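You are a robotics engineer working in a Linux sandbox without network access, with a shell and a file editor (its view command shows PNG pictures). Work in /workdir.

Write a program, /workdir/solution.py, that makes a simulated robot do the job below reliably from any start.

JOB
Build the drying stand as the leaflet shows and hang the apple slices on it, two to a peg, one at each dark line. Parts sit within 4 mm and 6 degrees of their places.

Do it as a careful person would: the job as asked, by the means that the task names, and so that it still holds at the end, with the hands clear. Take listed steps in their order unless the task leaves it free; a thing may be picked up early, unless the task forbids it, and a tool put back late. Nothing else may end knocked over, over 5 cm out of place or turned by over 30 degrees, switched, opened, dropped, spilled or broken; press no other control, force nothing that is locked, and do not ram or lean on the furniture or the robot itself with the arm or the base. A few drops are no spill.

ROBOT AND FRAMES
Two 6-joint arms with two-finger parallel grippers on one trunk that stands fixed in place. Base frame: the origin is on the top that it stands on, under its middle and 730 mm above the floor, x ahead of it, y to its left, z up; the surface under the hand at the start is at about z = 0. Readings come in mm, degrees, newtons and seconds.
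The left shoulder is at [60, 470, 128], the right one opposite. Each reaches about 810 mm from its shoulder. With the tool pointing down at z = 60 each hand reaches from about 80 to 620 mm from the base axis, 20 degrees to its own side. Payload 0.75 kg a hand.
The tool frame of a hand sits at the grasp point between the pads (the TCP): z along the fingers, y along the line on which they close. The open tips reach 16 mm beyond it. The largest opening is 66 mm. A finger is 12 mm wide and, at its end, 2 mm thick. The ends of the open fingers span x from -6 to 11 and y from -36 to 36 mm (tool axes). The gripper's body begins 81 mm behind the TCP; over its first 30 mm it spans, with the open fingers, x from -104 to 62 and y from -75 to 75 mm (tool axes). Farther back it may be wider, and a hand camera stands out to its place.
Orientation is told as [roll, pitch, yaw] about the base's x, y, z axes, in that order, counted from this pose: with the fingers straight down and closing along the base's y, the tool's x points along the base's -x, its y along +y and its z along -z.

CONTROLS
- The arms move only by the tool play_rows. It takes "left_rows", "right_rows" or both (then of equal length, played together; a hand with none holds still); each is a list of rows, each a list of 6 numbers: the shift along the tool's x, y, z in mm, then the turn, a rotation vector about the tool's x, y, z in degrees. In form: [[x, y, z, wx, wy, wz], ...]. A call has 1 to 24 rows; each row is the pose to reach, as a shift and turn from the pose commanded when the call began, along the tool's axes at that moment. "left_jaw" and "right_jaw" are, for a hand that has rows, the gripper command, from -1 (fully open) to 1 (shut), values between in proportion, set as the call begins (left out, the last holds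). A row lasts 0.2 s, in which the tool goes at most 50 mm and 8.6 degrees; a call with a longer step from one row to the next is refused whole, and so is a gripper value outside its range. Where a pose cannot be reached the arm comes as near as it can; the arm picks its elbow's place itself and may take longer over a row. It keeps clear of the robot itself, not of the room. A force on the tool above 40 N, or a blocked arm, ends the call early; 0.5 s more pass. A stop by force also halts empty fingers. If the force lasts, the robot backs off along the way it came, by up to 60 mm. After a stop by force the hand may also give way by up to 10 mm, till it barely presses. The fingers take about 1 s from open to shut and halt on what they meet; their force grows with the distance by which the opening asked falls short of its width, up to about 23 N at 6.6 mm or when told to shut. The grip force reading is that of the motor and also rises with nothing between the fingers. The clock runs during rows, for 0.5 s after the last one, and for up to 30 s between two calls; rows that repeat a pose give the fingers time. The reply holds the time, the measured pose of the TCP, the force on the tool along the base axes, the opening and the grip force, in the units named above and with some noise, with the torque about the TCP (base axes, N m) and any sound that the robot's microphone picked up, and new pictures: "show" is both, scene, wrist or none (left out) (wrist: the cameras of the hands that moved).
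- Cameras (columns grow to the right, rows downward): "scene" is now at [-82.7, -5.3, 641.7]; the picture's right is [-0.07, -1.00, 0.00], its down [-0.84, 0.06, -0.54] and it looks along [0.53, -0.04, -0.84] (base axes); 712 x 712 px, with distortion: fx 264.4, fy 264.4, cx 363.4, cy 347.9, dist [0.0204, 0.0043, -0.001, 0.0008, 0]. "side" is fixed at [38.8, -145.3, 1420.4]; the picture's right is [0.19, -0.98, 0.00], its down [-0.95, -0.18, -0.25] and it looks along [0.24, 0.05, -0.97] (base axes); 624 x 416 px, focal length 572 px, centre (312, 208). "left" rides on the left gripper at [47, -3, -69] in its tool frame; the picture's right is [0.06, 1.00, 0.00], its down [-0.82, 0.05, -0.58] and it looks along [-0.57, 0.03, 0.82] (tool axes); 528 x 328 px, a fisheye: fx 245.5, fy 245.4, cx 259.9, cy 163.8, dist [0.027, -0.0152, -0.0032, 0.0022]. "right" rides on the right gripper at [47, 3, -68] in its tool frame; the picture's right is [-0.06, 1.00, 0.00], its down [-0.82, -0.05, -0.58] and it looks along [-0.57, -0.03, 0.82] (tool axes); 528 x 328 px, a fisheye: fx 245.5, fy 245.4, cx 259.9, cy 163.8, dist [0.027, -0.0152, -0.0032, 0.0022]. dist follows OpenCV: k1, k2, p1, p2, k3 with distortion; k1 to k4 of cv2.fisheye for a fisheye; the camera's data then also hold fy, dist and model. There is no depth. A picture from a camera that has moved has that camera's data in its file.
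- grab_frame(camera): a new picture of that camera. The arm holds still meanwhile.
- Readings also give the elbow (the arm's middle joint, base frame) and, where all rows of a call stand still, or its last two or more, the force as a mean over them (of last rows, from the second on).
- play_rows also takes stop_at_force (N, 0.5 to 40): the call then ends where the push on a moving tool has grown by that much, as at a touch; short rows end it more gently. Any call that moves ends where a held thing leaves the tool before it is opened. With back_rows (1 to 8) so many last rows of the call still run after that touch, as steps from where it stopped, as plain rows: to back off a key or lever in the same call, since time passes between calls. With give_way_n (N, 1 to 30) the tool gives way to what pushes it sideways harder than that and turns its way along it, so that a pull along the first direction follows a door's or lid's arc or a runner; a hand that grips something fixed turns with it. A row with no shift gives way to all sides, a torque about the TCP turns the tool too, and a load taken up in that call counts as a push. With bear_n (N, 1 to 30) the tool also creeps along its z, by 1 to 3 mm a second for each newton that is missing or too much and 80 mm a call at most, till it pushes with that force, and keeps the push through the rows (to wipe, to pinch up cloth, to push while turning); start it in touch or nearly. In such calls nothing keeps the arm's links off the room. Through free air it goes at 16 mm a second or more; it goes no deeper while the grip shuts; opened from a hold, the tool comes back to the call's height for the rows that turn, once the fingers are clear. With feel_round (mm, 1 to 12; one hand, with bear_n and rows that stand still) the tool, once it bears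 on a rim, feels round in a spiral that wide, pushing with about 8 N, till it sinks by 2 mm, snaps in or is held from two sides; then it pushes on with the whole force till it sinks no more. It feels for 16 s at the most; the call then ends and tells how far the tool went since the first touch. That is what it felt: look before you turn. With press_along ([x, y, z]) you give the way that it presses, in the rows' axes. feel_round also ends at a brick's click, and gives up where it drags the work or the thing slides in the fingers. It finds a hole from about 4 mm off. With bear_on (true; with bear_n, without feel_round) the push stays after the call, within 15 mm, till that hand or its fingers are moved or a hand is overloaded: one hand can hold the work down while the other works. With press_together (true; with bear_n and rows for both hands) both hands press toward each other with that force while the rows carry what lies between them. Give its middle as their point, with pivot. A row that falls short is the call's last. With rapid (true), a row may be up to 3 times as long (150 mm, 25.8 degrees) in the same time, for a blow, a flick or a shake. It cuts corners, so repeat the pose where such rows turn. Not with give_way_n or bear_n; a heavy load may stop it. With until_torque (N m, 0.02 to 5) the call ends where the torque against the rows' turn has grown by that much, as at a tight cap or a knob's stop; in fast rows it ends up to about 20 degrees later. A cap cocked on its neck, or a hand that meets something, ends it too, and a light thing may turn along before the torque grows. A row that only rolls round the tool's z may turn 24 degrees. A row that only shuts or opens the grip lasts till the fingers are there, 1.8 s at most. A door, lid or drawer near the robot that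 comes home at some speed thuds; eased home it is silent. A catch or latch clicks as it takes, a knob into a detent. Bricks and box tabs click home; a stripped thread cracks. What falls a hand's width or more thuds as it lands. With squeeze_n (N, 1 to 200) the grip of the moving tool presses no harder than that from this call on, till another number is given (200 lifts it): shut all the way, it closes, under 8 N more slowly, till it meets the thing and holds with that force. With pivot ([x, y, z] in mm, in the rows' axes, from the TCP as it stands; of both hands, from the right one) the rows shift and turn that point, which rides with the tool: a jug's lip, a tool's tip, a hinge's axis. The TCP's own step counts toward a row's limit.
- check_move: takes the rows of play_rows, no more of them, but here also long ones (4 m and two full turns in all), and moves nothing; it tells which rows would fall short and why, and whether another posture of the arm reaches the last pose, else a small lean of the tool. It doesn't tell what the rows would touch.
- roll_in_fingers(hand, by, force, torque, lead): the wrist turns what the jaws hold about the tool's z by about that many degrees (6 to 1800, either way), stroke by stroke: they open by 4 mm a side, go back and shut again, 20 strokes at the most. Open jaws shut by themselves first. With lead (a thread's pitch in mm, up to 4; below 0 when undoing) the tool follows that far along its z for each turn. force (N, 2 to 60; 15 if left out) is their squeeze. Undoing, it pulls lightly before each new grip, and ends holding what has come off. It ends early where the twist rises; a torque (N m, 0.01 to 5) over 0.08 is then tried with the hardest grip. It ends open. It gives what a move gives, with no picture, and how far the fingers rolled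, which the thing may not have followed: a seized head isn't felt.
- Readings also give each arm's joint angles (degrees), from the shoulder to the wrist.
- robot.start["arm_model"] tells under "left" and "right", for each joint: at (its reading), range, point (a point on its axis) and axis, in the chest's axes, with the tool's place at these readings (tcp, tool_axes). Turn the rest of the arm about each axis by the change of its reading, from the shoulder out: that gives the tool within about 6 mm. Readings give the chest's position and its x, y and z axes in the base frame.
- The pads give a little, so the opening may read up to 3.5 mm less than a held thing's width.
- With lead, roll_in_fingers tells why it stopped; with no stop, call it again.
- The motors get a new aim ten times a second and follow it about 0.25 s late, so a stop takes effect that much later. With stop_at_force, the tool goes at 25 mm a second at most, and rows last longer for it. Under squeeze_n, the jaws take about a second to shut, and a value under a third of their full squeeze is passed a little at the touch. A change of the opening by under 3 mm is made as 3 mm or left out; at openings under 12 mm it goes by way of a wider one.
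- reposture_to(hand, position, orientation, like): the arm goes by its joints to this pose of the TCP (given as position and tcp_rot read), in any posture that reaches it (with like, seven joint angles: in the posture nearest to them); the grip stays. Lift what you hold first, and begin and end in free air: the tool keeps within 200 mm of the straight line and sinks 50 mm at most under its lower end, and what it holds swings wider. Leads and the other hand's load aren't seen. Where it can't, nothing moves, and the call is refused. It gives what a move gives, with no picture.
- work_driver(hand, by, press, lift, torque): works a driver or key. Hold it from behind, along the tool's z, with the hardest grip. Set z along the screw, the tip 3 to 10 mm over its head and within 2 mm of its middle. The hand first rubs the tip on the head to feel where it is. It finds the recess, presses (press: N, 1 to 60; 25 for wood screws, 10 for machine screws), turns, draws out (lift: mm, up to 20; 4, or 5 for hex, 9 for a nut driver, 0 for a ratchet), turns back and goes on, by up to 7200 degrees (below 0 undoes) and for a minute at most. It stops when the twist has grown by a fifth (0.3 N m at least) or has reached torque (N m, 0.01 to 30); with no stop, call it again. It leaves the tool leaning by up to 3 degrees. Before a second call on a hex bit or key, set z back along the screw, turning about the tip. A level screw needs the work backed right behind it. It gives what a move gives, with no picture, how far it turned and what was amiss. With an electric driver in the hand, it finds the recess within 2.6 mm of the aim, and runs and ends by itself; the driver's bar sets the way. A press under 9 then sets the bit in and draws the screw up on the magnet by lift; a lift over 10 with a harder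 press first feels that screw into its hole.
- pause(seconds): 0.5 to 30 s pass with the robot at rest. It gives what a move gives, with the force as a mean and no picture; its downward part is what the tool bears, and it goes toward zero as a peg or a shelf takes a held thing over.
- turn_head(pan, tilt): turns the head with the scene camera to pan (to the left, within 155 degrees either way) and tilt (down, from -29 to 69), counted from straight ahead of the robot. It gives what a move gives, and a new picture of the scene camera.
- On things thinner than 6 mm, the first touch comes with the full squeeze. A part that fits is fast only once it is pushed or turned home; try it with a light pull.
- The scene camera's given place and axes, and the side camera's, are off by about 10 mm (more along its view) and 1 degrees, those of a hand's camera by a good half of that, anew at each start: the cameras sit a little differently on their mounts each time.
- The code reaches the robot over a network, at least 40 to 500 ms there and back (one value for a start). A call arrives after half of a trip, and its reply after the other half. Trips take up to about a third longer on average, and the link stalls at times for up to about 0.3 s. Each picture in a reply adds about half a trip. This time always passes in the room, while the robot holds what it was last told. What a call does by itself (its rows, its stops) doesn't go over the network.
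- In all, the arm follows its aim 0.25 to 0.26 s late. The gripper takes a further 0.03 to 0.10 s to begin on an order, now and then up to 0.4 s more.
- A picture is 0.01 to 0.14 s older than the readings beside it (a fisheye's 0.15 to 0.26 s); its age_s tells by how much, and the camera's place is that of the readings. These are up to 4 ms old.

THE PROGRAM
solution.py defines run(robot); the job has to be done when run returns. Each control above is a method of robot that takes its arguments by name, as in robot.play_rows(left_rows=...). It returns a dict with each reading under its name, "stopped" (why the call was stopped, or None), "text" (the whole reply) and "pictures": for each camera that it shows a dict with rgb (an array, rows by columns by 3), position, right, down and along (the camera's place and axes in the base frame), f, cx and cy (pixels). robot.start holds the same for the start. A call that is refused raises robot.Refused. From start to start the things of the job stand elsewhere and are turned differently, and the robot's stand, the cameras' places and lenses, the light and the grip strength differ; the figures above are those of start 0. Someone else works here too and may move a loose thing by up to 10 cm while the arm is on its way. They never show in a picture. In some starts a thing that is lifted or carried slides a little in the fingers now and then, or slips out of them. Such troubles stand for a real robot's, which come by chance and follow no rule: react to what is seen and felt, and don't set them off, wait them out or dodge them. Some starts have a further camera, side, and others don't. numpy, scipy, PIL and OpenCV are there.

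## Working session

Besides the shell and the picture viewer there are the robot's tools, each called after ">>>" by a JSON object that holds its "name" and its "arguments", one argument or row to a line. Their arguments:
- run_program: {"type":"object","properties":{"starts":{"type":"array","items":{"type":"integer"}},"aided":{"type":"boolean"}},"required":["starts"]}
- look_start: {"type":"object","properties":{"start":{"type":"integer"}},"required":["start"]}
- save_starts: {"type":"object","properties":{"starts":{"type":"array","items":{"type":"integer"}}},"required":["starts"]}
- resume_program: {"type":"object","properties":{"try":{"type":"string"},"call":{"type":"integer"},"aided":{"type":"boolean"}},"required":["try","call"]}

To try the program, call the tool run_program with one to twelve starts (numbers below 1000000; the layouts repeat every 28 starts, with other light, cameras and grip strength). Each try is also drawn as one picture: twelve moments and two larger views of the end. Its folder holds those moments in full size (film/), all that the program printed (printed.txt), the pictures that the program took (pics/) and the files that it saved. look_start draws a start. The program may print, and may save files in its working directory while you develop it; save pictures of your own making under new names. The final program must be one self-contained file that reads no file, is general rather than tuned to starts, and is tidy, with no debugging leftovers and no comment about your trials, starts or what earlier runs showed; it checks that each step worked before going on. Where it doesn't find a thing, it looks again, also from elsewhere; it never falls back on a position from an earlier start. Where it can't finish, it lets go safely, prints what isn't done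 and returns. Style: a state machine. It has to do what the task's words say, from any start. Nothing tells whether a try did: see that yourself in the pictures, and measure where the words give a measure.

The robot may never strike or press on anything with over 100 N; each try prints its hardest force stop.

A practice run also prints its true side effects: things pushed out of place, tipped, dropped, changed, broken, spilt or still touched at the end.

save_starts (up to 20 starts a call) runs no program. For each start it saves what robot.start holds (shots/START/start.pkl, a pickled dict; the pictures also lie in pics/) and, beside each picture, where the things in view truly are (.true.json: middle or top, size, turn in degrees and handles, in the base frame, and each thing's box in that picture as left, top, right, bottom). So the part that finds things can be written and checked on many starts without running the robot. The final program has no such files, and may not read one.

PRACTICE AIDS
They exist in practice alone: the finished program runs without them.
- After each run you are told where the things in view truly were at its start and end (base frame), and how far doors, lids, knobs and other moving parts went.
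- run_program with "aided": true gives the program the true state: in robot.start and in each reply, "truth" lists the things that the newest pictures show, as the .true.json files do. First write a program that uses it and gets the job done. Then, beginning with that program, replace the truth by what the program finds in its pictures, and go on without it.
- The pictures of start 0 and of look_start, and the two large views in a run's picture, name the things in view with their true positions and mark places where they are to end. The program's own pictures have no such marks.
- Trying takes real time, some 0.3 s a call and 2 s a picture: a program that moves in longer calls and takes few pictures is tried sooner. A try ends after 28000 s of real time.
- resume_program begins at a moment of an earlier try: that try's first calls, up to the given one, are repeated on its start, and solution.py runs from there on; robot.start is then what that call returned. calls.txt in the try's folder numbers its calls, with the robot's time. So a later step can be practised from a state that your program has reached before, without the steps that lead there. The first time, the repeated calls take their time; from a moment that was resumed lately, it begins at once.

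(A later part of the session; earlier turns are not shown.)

```bash
cd /workdir; sed -n 290,390p src/i_job.py
```

```text
                if leeway(joints) > 3:
                    break
            postures.append(joints)
        self.body.follow(self.hand, postures, 12 if self.place.kind == "peg" else 2, False)

    # ------------------------------------------------------------ states: getting to know the table

    def prepare(self):
        """Learns where each hand's camera sits from the fingers in its picture, and clears the head's view."""
        world, body, start = self.world, self.body, self.body.robot.start
        world.put("scene", "head", np.eye(4), HEAD_MOUNT)
        for hand in HANDS:
            picture = Picture(start["pictures"][hand])
            world.put(hand + " camera", hand, inverse(read_tool(start, hand)) @ picture.pose, CAMERA_MOUNT)
            world.match(hand + " camera", picture, [hand])
        for hand in HANDS:
            body.anchor(hand, solve(hand, shift(*world.pose(hand)[:2, 3], PARKED[hand][Z, 3]) @ TOOL_DOWN))
            body.slide(hand, PARKED[hand], 40)
        body.robot.turn_head(pan=0, tilt=63)
        return State.SURVEY

    def survey(self):
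        """Finds, from the head, all that is not known yet or has been moved."""
        world, picture = self.world, self.body.picture("scene")
        astray = [name for name in FOUND_YAWS if name not in world.seat or world.parent[name] is None
                  and world.match("scene", picture, world.family(name)).get(name, 1) < IN_PLACE]
        for name in {"mast", "bar"} & {*astray} & {*world.seat}:
            astray.remove(name)
            self.lose(name)
        search = Search(picture, world.pose("scene"))
        outline = search.table_outline()
        search.keep_to(outline)
        if "leaflet" not in world.seat:
            world.lay_table(outline)
            world.put("leaflet", None, search.leaflet(), spread(1, 1))
        search.blank(world, [name for name in world.things() if self.root(name) not in astray + self.lost])
        for name in astray:
            old = world.seat.get(name)
            found = find([search], name, LYING[name][:1])
            if not found:
                raise Trouble(f"the {name} is nowhere to be seen")
            seats = [found[0] @ turn(Z, yaw * DEG) for yaw in FOUND_YAWS[name]]
            if old is not None:
                seats = [min(seats + [seat @ HALF_TURNS[1] for seat in seats], key=lambda seat: gap(old, seat)[1])]
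            for child, seat in STORED.get(name, {}).items() if old is None else ():
                world.put(child, name, seat, STORED_PLAY[name])
            world.choose("scene", picture, name, None, seats, lying_doubt(found[0], 20, 12 if name == "mast" else 3))
            search.eye = world.pose("scene")
            search.blank(world, world.family(name))
        if not world.children("foot"):
            self.find_socket("scene", picture)
        return State.CHOOSE if self.goal else State.TOUR

    def tour(self):
        """Looks at the things from close by, which also teaches the arms' errors."""
        world, body = self.world, self.body
        for hand, sights in (("left", ("rest", "foot", "rest")), ("right", ("rack", "foot", "bar", "foot"))):
            for number, name in enumerate(sights):
                point = world.pose(name)[:3, 3] + 20 * UP
                side = unit(SHOULDER[hand] - point) * (0.6, 0.6, 0) + UP + turn(Z, 2.0 * number)[:3, 0] * 0.5
                tool = plan_view(world, hand, point, 230 if number else 320, side)
                if tool is None:
                    continue
                body.travel(hand, tool)
                camera, seat = hand + " camera", world.seat[name]
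                picture = body.picture(camera)
                if name == "foot":
                    self.find_socket(camera, picture)
                elif number:
                    world.match(camera, picture, world.family(name))
                else:
                    seats = [seat @ turn(Z, yaw * DEG) for yaw in FOUND_YAWS[name]]
                    world.choose(camera, picture, name, None, seats, lying_doubt(seat, 8, 2))
                for other in FOUND_YAWS:
                    if other != name:
                        world.match(camera, picture, world.family(other))
                picture.hidden[:] = 0
                world.match(camera, picture, [hand])
            self.park(hand)
        self.order = working_order(world.pose("foot"))
        return State.CHOOSE

    # ------------------------------------------------------------ states: one part after the other

    def choose(self):
        world = self.world
        if self.hand:
            return State.DECIDE
        if self.unchecked or self.lost:
            return State.CHECK if self.unchecked else State.SEEK
        for self.goal in self.order:
            if self.goal not in self.filled:
                first_slice = self.place.kind == "slice" and "slice" not in map(kind_of, self.filled.values())
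                return State.INSPECT if first_slice and not self.inspected else State.PICK
        return State.FINISH if self.inspected else State.INSPECT

    def pick(self):
        """Lifts the nearest spare part that can be brought to the place; strays go first."""
        world = self.world
        spare = [name for name in world.things() if kind_of(name) == self.place.kind and name not in self.filled.values()]
        for name in sorted(spare, key=lambda name: (world.parent[name] in STORED, remoteness(world.pose(name)))):
```

```bash
cd /workdir; cat src/e_search.py; cat dev/t84.py; cat dev/sv.py
```

```text
from d_world import *

# ---------------------------------------------------------------- finding things afresh

MORE_TINTS = ((BLUE, (-0.3, 0.36, 0.05)), (PEEL, (0.9, -0.15, -0.05)), (BLACK, (-0.04, 0.12, -0.12)))
FAINT_EDGE = 0.02
LABEL = [(x, y, BOARD_TOP) for x, y in ((-56, -68), (56, -68), (56, -52), (-56, -52))]
LOOKALIKES = {WOOD: (SHADE, FLESH), FLESH: (PEEL, WOOD), BLUE: (FLESH, PEEL), BROWN: (WOOD, SHADE)}


def lying(kind, *attitudes):
    """For each attitude, the pose in which a thing rests on the table, with its middle over the origin."""
    corners = [carry(attitude, SHAPES[kind].bounds) for attitude in attitudes]
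    return [shift(*-np.r_[ends.mean(0)[:2], ends[:, Z].min()]) @ attitude for ends, attitude in zip(corners, attitudes)]


UPRIGHT, ON_SIDE, ON_END = np.eye(4), turn(X, np.pi / 2), turn(Y, np.pi / 2)
LYING = {"mast": lying("mast", UPRIGHT, ON_SIDE, ON_END), "bar": lying("bar", UPRIGHT, ON_SIDE),
         "slice": lying("slice", ON_SIDE), **{kind: lying(kind, UPRIGHT) for kind in ("peg", "foot", "rest", "rack")}}
FLIPS = {kind: shift(*SHAPES[kind].middle) @ turn(X, np.array(angles)) @ shift(*-SHAPES[kind].middle)
         for kind, angles in {"mast": (0, np.pi), "peg": (0, np.pi), "bar": (0,), "slice": (0,)}.items()}


def resting(kind):
    """The ways in which a loose part may lie: on the table or on the board; a slice may also stand in the rack."""
    ways = LYING[kind] + [shift(z=BOARD_TOP) @ way for way in LYING[kind]]
    return ways + [shift(z=SLICE_RADIUS + 7)] * (kind == "slice")


class Search:
    """Finds things anywhere in a picture by their colours; what is known already is blanked out."""

    def __init__(self, picture, eye):
        self.picture, self.eye = picture, eye
        tints = picture.tints(0.6)
        table = np.linalg.norm((tints - TINTS[TABLE])[..., :2], axis=-1) < 0.15
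        tints = tints + TINTS[TABLE] - np.median(tints[table] if table.any() else TINTS[:1], 0)
        colours, samples = zip(*enumerate(TINTS), *MORE_TINTS)
        self.colours = np.array(colours)[np.argmin([((tints - np.float32(s)) ** 2).sum(-1) for s in samples], 0)]
        self.open = picture.hidden == 0
        self.fresh = np.zeros(self.open.shape, np.uint8)

    def pixels(self, points):
        return self.picture.pixels(carry(inverse(self.eye), points))

    def on_level(self, pixels, height):
        rays = self.picture.rays(pixels) @ self.eye[:3, :3].T
        return self.eye[:3, 3] + rays * ((height - self.eye[Z, 3]) / np.minimum(rays[:, Z], -0.05))[:, None]

    def patch(self, colour, least):
        """Where the larger patches of a colour would lie on the table."""
        mask = cv2.morphologyEx(((self.colours == colour) & self.open).astype(np.uint8), cv2.MORPH_OPEN, np.ones((7, 7)))
        _, labels, stats, _ = cv2.connectedComponentsWithStats(mask)
        areas = stats[:, cv2.CC_STAT_AREA] * (np.arange(len(stats)) > 0)
        rows, columns = np.nonzero((areas > max(200, least * areas.max()))[labels])
        return self.on_level(np.c_[columns, rows], 0)[:, :2].astype(np.float32)

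    def table_outline(self):
        """The corners of the table top, as far as the picture shows it."""
        return cv2.boxPoints(cv2.minAreaRect(self.patch(TABLE, 0.05)))

    def leaflet(self):
        """The leaflet's pose, from the long edge of its white face that is nearest to the camera."""
        spots = self.patch(WHITE, 0.3)
        if not len(spots):
            return None
        corners = cv2.approxPolyDP(cv2.convexHull(spots), 8, True)[:, 0]
        a, b = max(zip(corners, np.roll(corners, -1, 0)), key=lambda ends: ends[0][Y] - ends[1][Y])
        half = SHAPES["leaflet"].bounds[1]
        return shift(*b) @ turn(Z, np.arctan2(*(b - a)[::-1])) @ shift(-half[X], half[Y])

    def keep_to(self, outline):
        rows, columns = np.mgrid[:self.open.shape[0]:4, :self.open.shape[1]:4]
        spots = self.on_level(np.c_[columns.ravel(), rows.ravel()], 0)
        inside = (inside_outline(outline, spots) > 15).reshape(rows.shape).astype(np.uint8)
        self.open &= cv2.resize(inside, self.open.shape[::-1]) > 0

    def covered(self, world, names):
        """Which pixels these things take up, with a margin."""
        mask = np.zeros(self.open.shape, np.uint8)
        for name, pose in zip(names, world.poses(names)):
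            for low, high in SHAPES[kind_of(name)].hull:
                points = self.pixels(carry(pose, list(itertools.product(*np.linspace(low - 3, high + 3, 5).T))))
                cv2.fillConvexPoly(mask, cv2.convexHull(np.clip(points, -3000, 3000).round().astype(np.int32)), 1)
        return cv2.dilate(mask, np.ones((3, 3))) > 0

    def blank(self, world, names):
        self.open &= ~self.covered(world, names)

    def blank_for(self, kind, world, known):
        """Blanks out what could be taken for a thing of this kind. On the board, only new edges can tell of it."""
        colour = SHAPES[kind].colour
        self.keep_to(world.outline)
        self.blank(world, [name for name in known if SHAPES[kind_of(name)].colour in (colour, WHITE, *LOOKALIKES[colour])])
        old = self.picture.hidden | self.covered(world, [name for name in known if name != "foot"])
        edges = Edges(self.picture, [(SHAPES["foot"], inverse(self.eye) @ world.pose("foot"))], 1)
        old[tuple(edges.pixels.round().astype(int).T[::-1])] = 1
        cv2.fillConvexPoly(old, self.pixels(carry(world.pose("foot"), LABEL)).clip(-3000, 3000).astype(np.int32), 1)
        self.fresh = self.covered(world, ["foot"]) & (cv2.dilate(old, np.ones((5, 5))) == 0) & (self.colours != TABLE)

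    def has_colour(self, shape, pose):
        """Whether most of what shows of a thing at this pose has the thing's colour."""
        points = carry(inverse(self.eye) @ pose, shape.filling(150))
        columns, rows = self.picture.pixels(points[self.picture.shows(points)]).round().astype(int).T
        return np.isin(self.colours[rows, columns], (shape.colour, *LOOKALIKES[shape.colour])).sum() > 0.7 * len(rows)

    def rater(self, shape):
        """A function that tells, with some blur, how much the picture speaks for a thing at each of many poses."""
        odds = (((self.colours == shape.colour) + np.float32(0.6) * np.isin(self.colours, LOOKALIKES[shape.colour])) * self.open
                - (self.colours == TABLE) * (self.picture.hidden == 0))
        down, right = np.gradient(self.picture.tints(0.6)[..., 2])
        grain = (right + 1j * down) ** 2 / np.maximum(right ** 2 + down ** 2, FAINT_EDGE ** 2) * self.fresh
        maps = np.pad(np.dstack([odds, grain.real, grain.imag])[1:-1, 1:-1], ((1, 1), (1, 1), (0, 0))).astype(np.float32)
        solid = np.r_[shape.filling(80), RANDOM.choice(shape.points, 80)]
        lengths = np.bincount(shape.piece)[shape.piece]
        rim = RANDOM.choice(np.nonzero(lengths > 0.4 * lengths.max())[0], 80)

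        def rate(poses, blur):
            blurred, views = cv2.GaussianBlur(maps, (0, 0), blur), inverse(self.eye) @ poses
            score = sample(blurred, self.picture.pixels(carry(views, solid)))[..., 0].mean(1)
            if self.fresh.any():
                points, along = carry(views, shape.points[rim]), shape.along[rim] @ np.swapaxes(views[:, :3, :3], 1, 2)
                points += shape.radius[rim, None] * unit(np.cross(along, points))
                pixels = self.picture.pixels(points)
                tangent = unit(self.picture.pixels(points + 0.1 * along) - pixels) @ (1, -1j)
                score -= (sample(blurred, pixels) @ (0, 1, 1j) * tangent ** 2).real.mean(1)
            return score

        return rate


def find(searches, kind, ways, count=1, loose=0, near=None):
    """For each way to lie, the best poses of a thing that is shifted and turned; if loose, also raised and tilted.

    The search starts from the thing's colour in the first picture, and from all round a point that it may be near.
    """
    shape, first, found = SHAPES[kind], searches[0], []
    raters, centre = [search.rater(shape) for search in searches], shift(*-shape.middle)
    freedom = np.array([1, 1, loose, loose, loose, 1]) / np.repeat([1, shape.size], 3)
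    spots = np.argwhere((first.colours == shape.colour) & first.open)[:, ::-1]
    for way in ways if len(spots) or near is not None else ():
        tries = turn(Z, RANDOM.uniform(-np.pi, np.pi, 5000)) @ way
        shown = carry(tries, RANDOM.choice(shape.points, (len(tries), 1)))[:, 0]
        seeds = [first.on_level(RANDOM.choice(spots, len(tries)), shown[:, Z])] if len(spots) else []
        seeds += [] if near is None else [RANDOM.normal(near, 70, shown.shape)]
        tries = np.concatenate([shift(*(seed - shown)[:, :2].T) @ tries for seed in seeds]) @ inverse(centre)
        for scale in (25, 15, 10, 6, 4, 3, 2, 1):
            scores = sum(rate(tries @ centre, 0.6 + 0.1 * scale) for rate in raters)
            chosen = distinct(tries[:, :3, 3], scores, 15 + scale if scale > 1 else 0.7 * shape.size, 25)
            best, tries = tries[chosen], np.repeat(tries[chosen], 30, 0)
            steps = twist(RANDOM.normal(0, scale * freedom, (len(tries), 6)))
            tries = np.r_[best, frame(steps[:, :3, :3] @ tries[:, :3, :3], steps[:, :3, 3] + tries[:, :3, 3])]
        found += list(zip(scores[chosen], best @ centre))[:count]
    return [pose for _, pose in sorted(found, key=lambda entry: -entry[0])]


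def distinct(places, scores, apart, count):
    """The numbers of the best scores whose places lie apart from each other."""
    chosen, scores = [], scores.copy()
    while len(chosen) < count and scores.max() > -np.inf:
        chosen.append(scores.argmax())
        scores[np.linalg.norm(places - places[chosen[-1]], axis=1) < apart] = -np.inf
    return chosen


def inside_outline(outline, points):
    """How far points lie inside each side of a convex outline, at the least."""
    sides = unit(np.roll(outline, 1, 0) - outline) @ np.array([[0, 1.0], [-1, 0]])
    sides *= np.sign(((outline.mean(0) - outline) * sides).sum(1))[:, None]
    return ((points[..., None, :2] - outline) * sides).sum(-1).min(-1)
from sv import *
PAL=np.array([(0,110,110),(230,180,100),(110,70,30),(200,90,0),(255,255,150),(255,0,0),(0,0,255),(255,255,255),(0,0,0)],np.uint8)
def first(d):
    names=sorted(f.split('/')[-1][:-4] for f in glob.glob(d+'/pics/*scene.png'));return Picture(pic(d,names[2]))
if __name__=='__main__':
  ims=[]
  for d in sorted(glob.glob('/workdir/runs/0[23][5-90]_*')):
    if not glob.glob(d+'/ck/*SURVEY*'): continue
    try: p=first(d)
    except Exception: continue
    t=p.tints(0.6);table=np.linalg.norm((t-TINTS[TABLE])[...,:2],axis=-1)<0.15
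    print(d[-12:],'%.2f'%table.mean(),np.median(t[table],0).round(2),'true',np.median(t[430:480,220:320].reshape(-1,3),0).round(2),'wall',np.median(t[40:100,400:560].reshape(-1,3),0).round(2))
  p=first('/workdir/runs/030_start112');s=Search(p,p.pose);mont([PAL[s.colours]],'/workdir/v/a.png',1,1)
"""offline replay of a survey: python sv.py RUN..."""
from ck import *
import json
from PIL import Image
def pic(d,name):
    j=json.load(open(f'{d}/pics/{name}.json'));j['rgb']=np.array(Image.open(f'{d}/pics/{name}.png').convert('RGB'));return j
class Fake:
    Refused=KeyError
    def __init__(s,p): s.p=p
    def grab_frame(s,camera): return {'pictures':{camera:s.p}}
def survey(d,verbose=True):
    j=pickle.load(open(sorted(glob.glob(d+'/ck/*SURVEY*'))[0],'rb'))[1]
    names=sorted(f.split('/')[-1][:-4] for f in glob.glob(d+'/pics/*scene.png'))
    j.body.robot=Fake(pic(d,names[2]));j.survey();return j,Picture(j.body.robot.p)
if __name__=='__main__':
    ims=[];m0=World.match
    for run in sys.argv[1:]:
        d=glob.glob(f'/workdir/runs/{run}*')[0]
        def match(W,cam,p,names,*a):
            if names==['foot']: ims.append(overlay(W,cam,p,names,1.5)[250:800,380:1068])
            s=m0(W,cam,p,names,*a)
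            if names==['foot']: ims.append(overlay(W,cam,p,names,1.5)[250:800,380:1068]);print(s,show(W.pose('foot')))
            return s
        World.match=match
        survey(d)
    mont(ims,'/workdir/v/a.png',4,0.6)
```

```bash
cd /workdir; cat src/b_shapes.py
```

```text
from a_geometry import *

# ---------------------------------------------------------------- the shapes of the things

TABLE, WOOD, SHADE, BROWN, FLESH, PEEL, BLUE, WHITE, BLACK = range(9)
# For each colour: log(red / green), log(blue / green), and 0.4 log(brightness / the table's).
TINTS = np.array([(-0.27, -0.02, 0), (0.21, -0.44, 0.2), (0.25, -0.45, -0.2), (0.5, -0.68, 0), (0.03, -0.33, 0.16),
                  (0.7, -0.4, 0), (-0.5, 0.65, -0.25), (0, 0, 0.36), (0, 0, -0.36)], np.float32)

BOARD_TOP, SOCKET_TOP, SOCKET_Y = 25, 58, 55
MAST_HEIGHT, FORK_FLOOR = 145, 115
HOLES = (-125, -45, 45, 125)
PEG_RADIUS, PEG_LENGTH, TENON, DARK_LINES = 5.5, 112, 22, (36, 82)
SLICE_RADIUS, CORE_RADIUS, SLICE_HALF = 31.2, 11.3, 4
REST_SLOTS = (-63, -21, 21, 63)
RACK_SLOTS = tuple(itertools.product((-40, 40), (-66, -22, 22, 66)))


class Shape:
    """A thing's solids, and points along the edges that a picture may show of them.

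    A point with a radius stands for a rounded edge or a rod, whose outline depends on the view.
    A point with an inward direction borders a patch of its own colour; one with an outward direction
    shows from that side only. Rods and rings lie along y.
    """

    def __init__(self, colour):
        self.colour = colour
        self.boxes, self.rods, self.pieces = [], [], []
        self.edge(np.zeros((0, 3)), 0)

    def box(self, x, y, z):
        self.boxes.append(np.array([sorted(x), sorted(y), sorted(z)], float).T)

    def edge(self, points, along, colour=None, inward=0, radius=0, slope=0, outward=0):
        ones, threes = np.ones(len(points), int), np.ones((len(points), 3))
        self.pieces.append((points, along * threes, (colour or self.colour) * ones, inward * threes,
                            radius * ones, slope * ones, outward * threes, len(self.pieces) * ones))

    def line(self, a, b, **details):
        a, b = np.array(a, float), np.array(b, float)
        length = np.linalg.norm(b - a)
        steps = np.linspace(1.5, length - 1.5, max(1, int(length / 1.5) - 1))
        self.edge(a + steps[:, None] * unit(b - a), unit(b - a), **details)

    def rectangle(self, x, y, z, hollow=False):
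        corners = np.array([(x[0], y[0], z), (x[1], y[0], z), (x[1], y[1], z), (x[0], y[1], z)])
        for a, b in zip(corners, np.roll(corners, 1, 0)):
            self.line(a, b, **(dict(colour=SHADE, inward=unit(corners.mean(0) - (a + b) / 2)) if hollow else {}))

    def posts(self, x, y, z):
        for at in itertools.product(x, y):
            self.line((*at, z[0]), (*at, z[1]))

    def rounded_box(self, x, y, z, radius):
        self.box(*[(low + 0.3 * radius, high - 0.3 * radius) for low, high in (x, y, z)])
        low, high = np.array([x, y, z], float).T + [[radius], [-radius]]
        for axis, signs in itertools.product(range(3), itertools.product((-1, 1), repeat=2)):
            outward = np.insert(signs, axis, 0)
            self.line(np.where(outward > 0, high, low), np.where(outward < 0, low, high),
                      radius=radius, outward=outward)

    def ring(self, middle, radius, hollow=False, **details):
        angles = np.linspace(0, 2 * np.pi, max(20, int(radius * 5)), endpoint=False)
        spokes = np.c_[np.cos(angles), 0 * angles, np.sin(angles)]
        self.edge(middle + radius * spokes, np.cross(spokes, (0, 1, 0)),
                  **(dict(colour=SHADE, inward=-spokes) if hollow else details))

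    def band(self, y, half, radius, colour):
        for side in (-1, 1):
            self.ring((0, y + side * half, 0), radius, colour=colour, inward=(0, -side, 0))

    def flanks(self, y, radii, colour=None):
        share = np.linspace(0, 1, max(3, int((y[1] - y[0]) / 1.5) + 1))[1:-1]
        points = np.outer(y[0] + share * (y[1] - y[0]), (0, 1, 0))
        for side in (1, -1):
            self.edge(points, (0, 1, 0), colour, radius=side * (radii[0] + share * (radii[1] - radii[0])),
                      slope=(radii[1] - radii[0]) / (y[1] - y[0]))

    def finish(self):
        (self.points, self.along, self.colours, self.inward, self.radius, self.slope, self.outward,
         self.piece) = [np.concatenate(column) for column in zip(*self.pieces)]
        self.boxes = np.array(self.boxes).reshape(-1, 2, 3)
        rods = [[(-r, y0, -r), (r, y1, r)] for y0, y1, r, _ in self.rods]
        self.hull = np.concatenate([self.boxes, np.array(rods, float).reshape(-1, 2, 3)])
        spots = np.r_[self.hull.reshape(-1, 3), self.points]
        self.bounds = np.array([spots.min(0), spots.max(0)])
        self.middle, self.size = self.bounds.mean(0), np.linalg.norm(np.ptp(self.bounds, axis=0)) / 2
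        return self

    def distance(self, points):
        """How far points lie outside the solids; below zero inside."""
        points = points[..., None, :]
        beyond = [np.maximum(self.boxes[:, 0] - points, points - self.boxes[:, 1])]
        for y0, y1, radius, core in self.rods:
            spoke = np.hypot(points[..., X], points[..., Z])
            beyond.append(np.stack([np.maximum(spoke - radius, core - spoke if core else -radius),
                                    np.maximum(y0 - points[..., Y], points[..., Y] - y1), 0 * spoke - radius], -1))
        beyond = np.concatenate(beyond, -2)
        return (np.linalg.norm(np.maximum(beyond, 0), axis=-1) + np.minimum(beyond.max(-1), 0)).min(-1)

    def filling(self, count):
        """Points spread at random through the solids."""
        points = RANDOM.uniform(*self.bounds, (30 * count, 3))
        return points[self.distance(points) < 0][:count]

    def outline(self, eye):
        """The edge points and their directions as seen from the eye, and which of them apply."""
        points, along = self.points.copy(), self.along.copy()
        valid = ~self.outward.any(1) | ((unit(eye - points) * self.outward).sum(1) > 0.2)
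        curved = self.radius != 0
        radius, slope, outward = self.radius[curved], self.slope[curved], self.outward[curved]
        sight = eye - points[curved]
        ahead = (sight * along[curved]).sum(1)
        sight -= ahead[:, None] * along[curved]
        cosine = (abs(radius) + slope * ahead) / (np.linalg.norm(sight, axis=1) + 1e-9)
        side = np.cross(along[curved], unit(sight))
        side *= np.sign(np.where(outward.any(1), (side * outward).sum(1), radius))[:, None]
        normal = unit(sight) * cosine[:, None] + side * np.sqrt(np.maximum(1 - cosine ** 2, 0))[:, None]
        valid[curved] = (abs(cosine) < 1) & (normal * outward >= 0).all(1)
        points[curved] += abs(radius)[:, None] * normal
        along[curved] += slope[:, None] * normal
        return points, along, valid

    def cast(self, eye, rays, shrink=0):
        """How far each ray from the eye goes till it meets a solid."""
        rays = np.where(abs(rays) < 1e-9, 1e-9, rays)
        a = (self.boxes[:, 0] + shrink - eye) / rays[:, None]
        b = (self.boxes[:, 1] - shrink - eye) / rays[:, None]
        enter, leave = np.minimum(a, b).max(2), np.maximum(a, b).min(2)
        depth = np.where((enter < leave) & (enter > 0), enter, np.inf).min(1, initial=np.inf)
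        square = rays[:, X] ** 2 + rays[:, Z] ** 2
        nearest = -(eye[X] * rays[:, X] + eye[Z] * rays[:, Z]) / square
        miss = eye[X] ** 2 + eye[Z] ** 2 - nearest ** 2 * square
        for y0, y1, radius, core in self.rods:
            a, b = (y0 + shrink - eye[Y]) / rays[:, Y], (y1 - shrink - eye[Y]) / rays[:, Y]
            half = np.sqrt(np.maximum((radius - shrink) ** 2 - miss, 0) / square)
            enter = np.maximum(np.minimum(a, b), nearest - half)
            leave = np.minimum(np.maximum(a, b), nearest + half)
            if core:
                half = np.sqrt(np.maximum((core + shrink) ** 2 - miss, 0) / square)
                enter = np.where(abs(enter - nearest) < half, nearest + half, enter)
            depth = np.minimum(depth, np.where((enter < leave) & (enter > 0), enter, np.inf))
        return depth


def foot_shape():
    """The origin is under the board's middle; the pegs will point to -y."""
    shape = Shape(WOOD)
    shape.rounded_box((-160, 160), (-85, 85), (0, BOARD_TOP), 5.6)
    shape.box((-150, 150), (-75, 75), (0, BOARD_TOP))
    x, y, z = (-22.4, 22.4), (SOCKET_Y - 28.4, SOCKET_Y + 28.4), (BOARD_TOP, SOCKET_TOP)
    for side in (-1, 1):
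        for chamfer in (0, 1.8):
            height = (BOARD_TOP, SOCKET_TOP - 2 + chamfer / 0.9)
            shape.box((side * (12.4 + chamfer), side * 22.4), y, height)
            shape.box(x, (SOCKET_Y + side * (18.4 + chamfer), SOCKET_Y + side * 28.4), height)
    shape.rectangle(x, y, SOCKET_TOP)
    shape.posts(x, y, z)
    shape.rectangle((-14.2, 14.2), (SOCKET_Y - 20.2, SOCKET_Y + 20.2), SOCKET_TOP)
    shape.rectangle((-12.4, 12.4), (SOCKET_Y - 18.4, SOCKET_Y + 18.4), SOCKET_TOP - 2, hollow=True)
    return shape.finish()


def mast_shape():
    """The origin is under the mast; the fork is open along x."""
    shape, x, y, chamfer = Shape(WOOD), (-12, 12), (-18, 18), MAST_HEIGHT - 3
    shape.box(x, y, (0, FORK_FLOOR))
    shape.rectangle(x, y, 0)
    shape.posts(x, y, (0, chamfer))
    shape.posts(x, (-7.4, 7.4), (FORK_FLOOR, chamfer))
    for side in (-1, 1):
        shape.box(x, (side * 7.4, side * 18), (FORK_FLOOR - 1, chamfer))
        shape.box((-10.9, 10.9), (side * 8.8, side * 18), (FORK_FLOOR - 1, MAST_HEIGHT))
        shape.rectangle((-10.9, 10.9), (side * 8.8, side * 18), MAST_HEIGHT)
        shape.line((side * 12, -7.4, FORK_FLOOR), (side * 12, 7.4, FORK_FLOOR))
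    return shape.finish()


def bar_shape():
    """The origin is in the middle of the waist; the holes run along y."""
    shape, y, z = Shape(WOOD), (-12, 12), (-15, 15)
    shape.box((-14, 14), (-7, 7), z)
    for side in (-1, 1):
        shape.box((side * 12.5, side * 150), y, z)
        shape.posts((side * 12.5, side * 150), y, z)
        for height in z:
            shape.line((-12.5, side * 7, height), (12.5, side * 7, height))
            shape.line((side * 150, -12, height), (side * 150, 12, height))
            for face in (-1, 1):
                shape.line((side * 12.5, face * 12, height), (side * 150, face * 12, height))
                shape.line((side * 12.5, face * 7, height), (side * 12.5, face * 12, height))
        for x in HOLES:
            shape.ring((x, side * 12, 0), 4.1, hollow=True)
    return shape.finish()


def peg_shape():
    """The origin is in the shoulder; the tenon points to +y."""
    shape = Shape(WOOD)
    shape.rods = [(5 - PEG_LENGTH, 0, PEG_RADIUS, 0), (-PEG_LENGTH, 0, 3, 0), (-1, TENON - 3, 4, 0), (0, TENON, 2, 0)]
    shape.flanks((-PEG_LENGTH, 5 - PEG_LENGTH), (3, PEG_RADIUS))
    shape.flanks((5 - PEG_LENGTH, 0), (PEG_RADIUS, PEG_RADIUS))
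    shape.flanks((0, TENON - 3), (4, 4))
    shape.flanks((TENON - 3, TENON), (4, 2))
    for y, radius in ((-PEG_LENGTH, 3), (0, PEG_RADIUS), (TENON, 2)):
        shape.ring((0, y, 0), radius)
    for line in DARK_LINES:
        shape.band(-line, 0.9, PEG_RADIUS, SHADE)
    return shape.finish()


def slice_shape():
    shape = Shape(FLESH)
    shape.rods = [(-SLICE_HALF, SLICE_HALF, SLICE_RADIUS, CORE_RADIUS)]
    shape.flanks((-SLICE_HALF, SLICE_HALF), (SLICE_RADIUS, SLICE_RADIUS), PEEL)
    shape.band(0, 2.75, SLICE_RADIUS, PEEL)
    for side in (-1, 1):
        for radius in (SLICE_RADIUS, CORE_RADIUS):
            shape.ring((0, side * SLICE_HALF, 0), radius, outward=(0, side, 0))
    return shape.finish()


def rest_shape():
    """The pegs lie along y."""
    shape = Shape(BROWN)
    shape.rounded_box((-85, 85), (-50, 50), (0, 7.7), 2)
    ends = [-85] + [x + side * 7.3 for x in REST_SLOTS for side in (-1, 1)] + [85]
    for rail in ((-44.5, -34.4), (34.4, 44.5)):
        shape.box((-85, 85), rail, (0, 21))
        for tooth in zip(ends[::2], ends[1::2]):
            shape.box(tooth, rail, (16, 28))
            shape.rectangle(tooth, rail, 28)
    return shape.finish()


def rack_shape():
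    """The slices face along y."""
    shape = Shape(BLUE)
    shape.rounded_box((-80, 80), (-85, 85), (0, 7), 1.5)
    for x, y in RACK_SLOTS:
        for side in (-1, 1):
            shape.box((x - 32.5, x + 32.5), (y + side * 5, y + side * 8), (0, 24))
    return shape.finish()


def leaflet_shape():
    """A tent whose ridge runs along x."""
    shape = Shape(WHITE)
    for level in range(10):
        half = 96.5 * (1 - level / 10)
        shape.box((-210, 210), (-half, half), (26.5 * level, 26.5 * (level + 1)))
    shape.rectangle((-210, 210), (-96.5, 96.5), 0)
    for x, y in itertools.product((-210, 210), (-96.5, 96.5)):
        shape.line((x, y, 0), (x, 0, 265))
    return shape.finish()


SHAPES = {"foot": foot_shape(), "mast": mast_shape(), "bar": bar_shape(), "peg": peg_shape(),
          "slice": slice_shape(), "rest": rest_shape(), "rack": rack_shape(), "leaflet": leaflet_shape()}

# Each edge of a finger: its two ends, and the way from it into the finger.
FINGER_EDGES = np.array([
    [(-2.3, 0.3, 12.2), (-20.7, 5.45, -38.8), (0, 1, 0)], [(14.5, 15.2, -13.3), (8.85, 3.1, 14.8), (-1, 0, 0)],
    [(6.9, 4.8, -25.3), (10.0, 6.5, -41.9), (1, 0, 0)], [(10.5, 6.55, -43.4), (15.8, 7.2, -49.1), (1, 0, 1)],
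    [(12.2, 7.8, -55.9), (5.8, 7.6, -56.0), (0, 0, -1)]])
FINGER_HIDES = np.array([
    [(-30, 8, -65), (-5, 0, 14), (5.5, -0.3, 17), (8.5, 2.2, 17), (20, 27, -40), (20, 70, -55), (-30, 70, -75)],
    [(-30, 8, -65), (21, 6, -42), (24, 6, -45), (24, 27, -45), (24, 70, -55), (0, 70, -75), (-30, 70, -75)]])


def on_finger(points, side, opening):
    """Points of a finger, told from its inner face, in the tool's frame."""
    return (np.asarray(points, float) + (0, opening / 2, 0)) * (1, side, 1)


def open_fingers_shape(opening):
    shape = Shape(TABLE)
    for side, (a, b, inward) in itertools.product((-1, 1), FINGER_EDGES):
        shape.line(*on_finger((a, b), side, opening), colour=BLACK, inward=inward * (1, side, 1))
    return shape.finish()


def finger_section(depth):
    """The span in x and in y of a finger, so far behind its tip."""
    return (-5 - 0.3 * depth, 7 + 0.2 * depth), (0.1 * depth, 2 + 0.43 * depth)


@functools.lru_cache(None)
def gripper_shape(opening):
    shape, depths = Shape(BLACK), (0, 6, 14, 24, 36, 52, 72, 90)
    for side, (near, far) in itertools.product((-1, 1), zip(depths, depths[1:])):
        x, y = finger_section(min(far, 72))
        shape.box((x[0], x[1] + 12 * (far == 72)), side * (opening / 2 + np.array([0.1 * near, y[1]])), (16 - near, 16 - far))
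    shape.box((-33, 33), (-78, 78), (-104, -72))
    shape.box((-115, 66), (-24, 24), (-145, -92))
    shape.box((33, 66), (-16, 16), (-95, -62))
    shape.box((-40, 40), (-40, 40), (-235, -100))
    return shape.finish()


def block_shape(*boxes, colour=BLACK):
    shape = Shape(colour)
    for box in boxes:
        shape.box(*box)
    return shape.finish()


UPPER_ARM_SHAPE = block_shape(((-35, 35), (-45, 45), (0, 340)), ((0, 95), (-45, 45), (250, 345)))
FOREARM_SHAPE = block_shape(((-40, 320), (-38, 38), (-38, 38)))
TRUNK_SHAPE = block_shape(((-60, 35), (-40, 40), (0, 200)), ((-130, 10), (-45, 45), (200, 560)),
                          *[((-140, 150), (y - 100, y + 100), (0, 25)) for y in (-470, 470)],
                          *[((-10, 130), (y - 70, y + 70), (0, 170)) for y in (-470, 470)])


def kind_of(name):
    return name.rstrip("0123456789")
```

```bash
cd /workdir; cat src/c_vision.py
```

```text
from b_shapes import *

# ---------------------------------------------------------------- pictures and edges

def tint(rgb):
    logs = np.log(rgb + 5)
    return np.stack([logs[..., 0] - logs[..., 1], logs[..., 2] - logs[..., 1],
                     0.4 * np.log((rgb.mean(-1) + 5) / 88)], -1)


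def sample(image, pixels):
    """The image's values at these pixels, interpolated."""
    flat = pixels.astype(np.float32).reshape(len(pixels), -1, 2)
    values = cv2.remap(image, flat, None, cv2.INTER_LINEAR, borderMode=cv2.BORDER_REPLICATE)
    return values.reshape(pixels.shape[:-1] + image.shape[2:])


class Picture:
    """A picture with its lens, and a mask of what the robot hides in it."""

    def __init__(self, data):
        self.rgb = np.asarray(data["rgb"], np.float32)
        self.focal = np.array([data["f"], data.get("fy", data["f"])])
        self.centre = np.array([data["cx"], data["cy"]])
        self.lens = np.array(data.get("dist", np.zeros(5)), float)
        self.fisheye = data.get("model") == "fisheye"
        left, _, right = np.linalg.svd(np.c_[data["right"], data["down"], data["along"]])
        self.pose = frame(left @ right, data["position"])
        self.hidden = np.zeros(self.rgb.shape[:2], np.uint8)
        self.blurred = {}

    def tints(self, blur):
        if blur not in self.blurred:
            self.blurred[blur] = tint(cv2.GaussianBlur(self.rgb, (0, 0), blur)).astype(np.float32)
        return self.blurred[blur]

    def pixels(self, points):
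        """Where points of the camera's frame show."""
        k = self.lens
        if self.fisheye:
            radius = np.linalg.norm(points[..., :2], axis=-1, keepdims=True) + 1e-9
            angle = np.arctan2(radius, points[..., 2:])
            flat = points[..., :2] / radius * angle * np.polyval([*k[3::-1], 1], np.minimum(angle, 1.3) ** 2)
        else:
            flat = points[..., :2] / np.maximum(points[..., 2:], 1e-3)
            square = np.minimum((flat ** 2).sum(-1, keepdims=True), 5)
            flat = (flat * (np.polyval([k[4], k[1], k[0], 1], square) + 2 * (flat @ k[[3, 2]])[..., None])
                    + square * k[[3, 2]])
        return flat * self.focal + self.centre

    def rays(self, pixels):
        flat = (pixels - self.centre) / self.focal
        for _ in range(5):
            size = np.linalg.norm(flat, axis=-1, keepdims=True) + 1e-9
            rays = np.concatenate([flat, size / np.tan(size) if self.fisheye else np.ones_like(size)], -1)
            flat = flat + (pixels - self.pixels(rays)) / self.focal
        return unit(rays)

    def shows(self, points):
        """Which points of the camera's frame lie in the picture, clear of the mask."""
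        pixels = self.pixels(points)
        clipped = np.clip(pixels, 4, np.array(self.hidden.shape[::-1]) - 5)
        inside = (points[..., Z] > 8) & (clipped == pixels).all(-1)
        if self.fisheye:
            inside &= np.linalg.norm(pixels - self.centre, axis=-1) < self.hidden.shape[1] / 2 - 12
        return inside & (self.hidden[clipped[..., 1].astype(int), clipped[..., 0].astype(int)] == 0)

    def hide_fingers(self, view, opening):
        mask = np.zeros_like(self.hidden)
        height, width = mask.shape
        for side, corners in itertools.product((-1, 1), FINGER_HIDES):
            corners = on_finger(corners, side, opening)
            rim = np.concatenate([np.linspace(a, b, 8) for a, b in zip(corners[:-1], corners[1:])])
            rim = self.pixels(carry(view, rim))
            rim = np.r_[rim, [(width / 2 + side * width, 2 * height), (rim[0, 0], 2 * height)]]
            cv2.fillPoly(mask, [rim.astype(np.int32)], 1)
        self.hidden |= cv2.dilate(mask, np.ones((7, 7), np.uint8))


def slice_slide(picture, view):
    """How far a slice that is seen edge on has slid in its plane, if the two ends of its peel show."""
    eye = inverse(view)[:3, 3]
    if abs(eye[Y]) > 15:
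        return None
    eye, beyond = eye * (1, 0, 1), np.arange(-80, 81) * 0.1 * DEG
    ahead, half = np.arctan2(-eye[X], -eye[Z]), np.arcsin(min(SLICE_RADIUS / np.linalg.norm(eye), 0.9))
    rim = eye + SLICE_RADIUS / np.tan(half) * turn(Y, ahead + np.outer((-1, 1), half + beyond))[..., None, :3, Z]
    profile = sample(picture.rgb, picture.pixels(carry(view, rim + np.linspace((0, -1.5, 0), (0, 1.5, 0), 7)))).mean(2)
    red, beyond = tint(profile)[..., 0], beyond[6:-6]
    like_peel = np.clip((red[:, :-12] - red[:, 12:]) / 0.1, 0, 1) * np.clip(red[:, :-12] / 0.2 - 1, 0.3, 1)
    score = np.linalg.norm(profile[:, 9:-3] - profile[:, 3:-9], axis=2) * like_peel * np.exp(-(beyond / (5 * DEG)) ** 2)
    if score.max(1).min() < 15:
        return None
    first, second = beyond[score.argmax(1)]
    if min(first, second) > -1.05 * DEG:
        return np.zeros(3)
    return eye + SLICE_RADIUS / np.sin(half + (first + second) / 2) * turn(Y, ahead + (second - first) / 2)[:3, Z]


def cast(bodies, rays, shrink=0):
    """For rays of the camera: the depth and the number of the first body met (-1 for none)."""
    depth, first = np.full(len(rays), np.inf), np.full(len(rays), -1)
    for number, (shape, view) in enumerate(bodies):
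        middle = carry(view, [shape.middle])[0]
        near = np.nonzero(middle @ middle - np.maximum(rays @ middle, 0) ** 2 < shape.size ** 2)[0]
        if len(near):
            reach = shape.cast(inverse(view)[:3, 3], rays[near] @ view[:3, :3], shrink)
            closer = reach < depth[near]
            depth[near[closer]], first[near[closer]] = reach[closer], number
    return depth, first


class Edges:
    """The edge points that a picture should show of the first bodies of a list.

    Each has a normal that points out of its colour, the step in tint expected across it,
    its motion in the picture for a twist of its body, and how much it tells if it doesn't show.
    """

    def __init__(self, picture, bodies, count):
        self.picture = picture
        parts = [self.project(number, *bodies[number]) for number in range(count)]
        self.body, self.piece, colour, points, self.pixels, self.normal, marked, depth, self.motion = [
            np.concatenate(column) for column in zip(*parts)]
        self.range = np.linalg.norm(points, axis=1)
        edge_on = marked & (depth * self.range < 0.2 * picture.focal[0])
        clear = cast(bodies, unit(points), 0.25)[0] > self.range - 0.3
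        inner, outer = [cast(bodies, picture.rays(self.pixels + side * self.normal))[1] for side in (-1.5, 1.5)]
        flip = ~marked & (inner != self.body)
        self.normal[flip] *= -1
        clear &= ~flip | (outer == self.body)
        beyond = np.where(marked, self.body, np.where(flip, inner, outer))
        self.step = TINTS[colour] - TINTS[np.array([shape.colour for shape, _ in bodies] + [WHITE])[beyond]]
        self.telling = np.select([edge_on, beyond < 0], [0.1, 0.3], 1)
        for name in ("body", "piece", "pixels", "normal", "motion", "range", "step", "telling"):
            setattr(self, name, getattr(self, name)[clear])
        self.contrast = np.linalg.norm(self.step, axis=1)
        self.across = np.einsum("ni,nij->nj", self.normal, self.motion)

    def project(self, number, shape, view):
        points, along, valid = shape.outline(inverse(view)[:3, 3])
        seen, rotation = carry(view, points), view[:3, :3]
        pixels = self.picture.pixels(seen)
        tangent = self.picture.pixels(seen + along @ rotation.T * 0.1) - pixels
        stride = np.maximum(1, np.round(0.25 / (np.linalg.norm(tangent, axis=1) + 1e-6))).astype(int)
        keep = valid & self.picture.shows(seen) & (np.arange(len(points)) % stride == 0)
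        points, seen, pixels, inward = points[keep], seen[keep], pixels[keep], shape.inward[keep]
        slide = np.stack([self.picture.pixels(seen + 0.01 * axis) - pixels for axis in rotation.T], 2) / 0.01
        normal = unit(tangent[keep]) @ np.array([[0, 1.0], [-1, 0]])
        depth = np.einsum("ni,nij,nj->n", normal, slide, inward)
        normal[depth > 0] *= -1
        return (np.full(len(points), number), shape.piece[keep] + 1000 * number, shape.colours[keep], seen, pixels,
                normal, inward.any(1), abs(depth), np.concatenate([slide, np.cross(points[:, None], slide)], 2))

    def agreement(self, step):
        """From 0 to 1: how well steps in tint (points, tries, 3) fit the expected ones."""
        signed = np.einsum("nmc,nc->nm", step, self.step) / (0.45 * self.contrast ** 2 + 1e-6)[:, None]
        plain = np.exp(-(step[..., :2] ** 2).sum(-1) / 0.09)
        return np.where(self.contrast[:, None] > 0.1, np.clip(signed, 0, 1), plain)

    def measure(self, reach):
        """The offset along each normal to the best edge within reach, and that edge's strength."""
        steps = np.arange(-reach - 2.5, reach + 2.6, 0.5)
        tangent = self.normal @ np.array([[0, -1.0], [1, 0]])
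        grid = (self.pixels[:, None, None] + steps[:, None, None] * self.normal[:, None, None]
                + np.array([-1.5, -0.5, 0.5, 1.5])[:, None] * tangent[:, None, None])
        profile = sample(self.picture.rgb, grid).mean(2)
        slope = np.linalg.norm(profile[:, 6:-2] - profile[:, 2:-6], axis=2)
        tints = tint(profile)
        strength = (slope * self.agreement(tints[:, :-8] - tints[:, 8:]))[:, 1:-1]
        before, at, after, steps = slope[:, :-2], slope[:, 1:-1], slope[:, 2:], steps[5:-5]
        strength = strength * ((at >= before) & (at > after))
        best = (np.sqrt(strength) * np.exp(-(steps / reach) ** 2)).argmax(1)
        before, at, after, strength = [a[np.arange(len(best)), best] for a in (before, at, after, strength)]
        return steps[best] + np.clip((before - after) / np.minimum(before + after - 2 * at, -1e-6) / 4, -0.3, 0.3), strength

    def crowded(self):
        """Which points have a parallel edge close by that could be taken for them."""
        a, b = cKDTree(self.pixels).query_pairs(5.5, output_type="ndarray").T
        facing = (self.normal[a] * self.normal[b]).sum(1)
        apart = abs(((self.pixels[a] - self.pixels[b]) * self.normal[a]).sum(1))
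        close = (abs(facing) > 0.9) & (apart > 0.8) & (apart < 3.5)
        crowded = np.zeros(len(self.pixels), bool)
        for one, other in ((a, b), (b, a)):
            alike = (self.step[one] * self.step[other]).sum(1) * facing > 0.3 * self.contrast[one] ** 2
            crowded[one[close & (alike | (self.contrast[one] < 0.1))]] = True
        return crowded

    def search(self, root):
        """Random search, from coarse to fine, for the bodies' twists; root @ root.T is their covariance."""
        pick = np.nonzero(self.contrast > 0.1)[0]
        pick = pick[::max(1, len(pick) // 200)]
        if len(pick) < 8:
            return np.zeros(len(root))
        motion = self.motion[pick] @ root.reshape(-1, 6, len(root))[self.body[pick]]
        sizes, ways = np.linalg.eigh(np.einsum("nia,nib->ab", motion, motion) / len(pick))
        sizes, ways = np.sqrt(np.maximum(sizes[-7:], 1e-9)), ways[:, -7:]
        motion, normal = motion @ ways, self.normal[pick, None]
        expected = self.step[pick] / (0.6 * self.contrast[pick, None] ** 2)
        tries = np.r_[[0 * sizes], RANDOM.normal(0, 1.2, (1500, len(sizes)))]
        for scale in (8, 4, 4, 2, 2, 1, 1):
            if scale > sizes[-1]:
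                continue
            tints = self.picture.tints(0.4 + 0.5 * scale)
            pixels = self.pixels[pick, None] + np.swapaxes(motion @ tries.T, 1, 2)
            step = sample(tints, pixels - (scale + 0.5) * normal) - sample(tints, pixels + (scale + 0.5) * normal)
            score = np.clip(np.einsum("nmc,nc->nm", step, expected), -0.3, 1).mean(0) - 0.004 * (tries ** 2).sum(1)
            best = tries[np.argsort(-score)[:20]]
            jitter = RANDOM.normal(size=(500, len(sizes))) * np.minimum(0.5, 0.45 * scale / sizes)
            tries = np.r_[best, np.repeat(best, 25, 0) + jitter]
        return root @ ways @ tries[0]

    def information(self, offset, weight, count):
        """The normal equations for the bodies' twists. Each model edge may be off as a whole by a little."""
        rows = np.zeros((len(offset), count, 6))
        rows[np.arange(len(offset)), self.body] = self.across
        rows = np.c_[rows.reshape(len(offset), -1), offset]
        member = np.unique(self.piece)[:, None] == self.piece
        bias = 0.2 ** 2 + (0.12 * self.picture.focal[0] * member.sum(1) / (member @ self.range)) ** 2
        sums = member @ (rows * weight[:, None])
        normal = rows.T * weight @ rows - sums.T / (1 / bias + member @ weight) @ sums
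        return normal[:-1, :-1], normal[:-1, -1]
```

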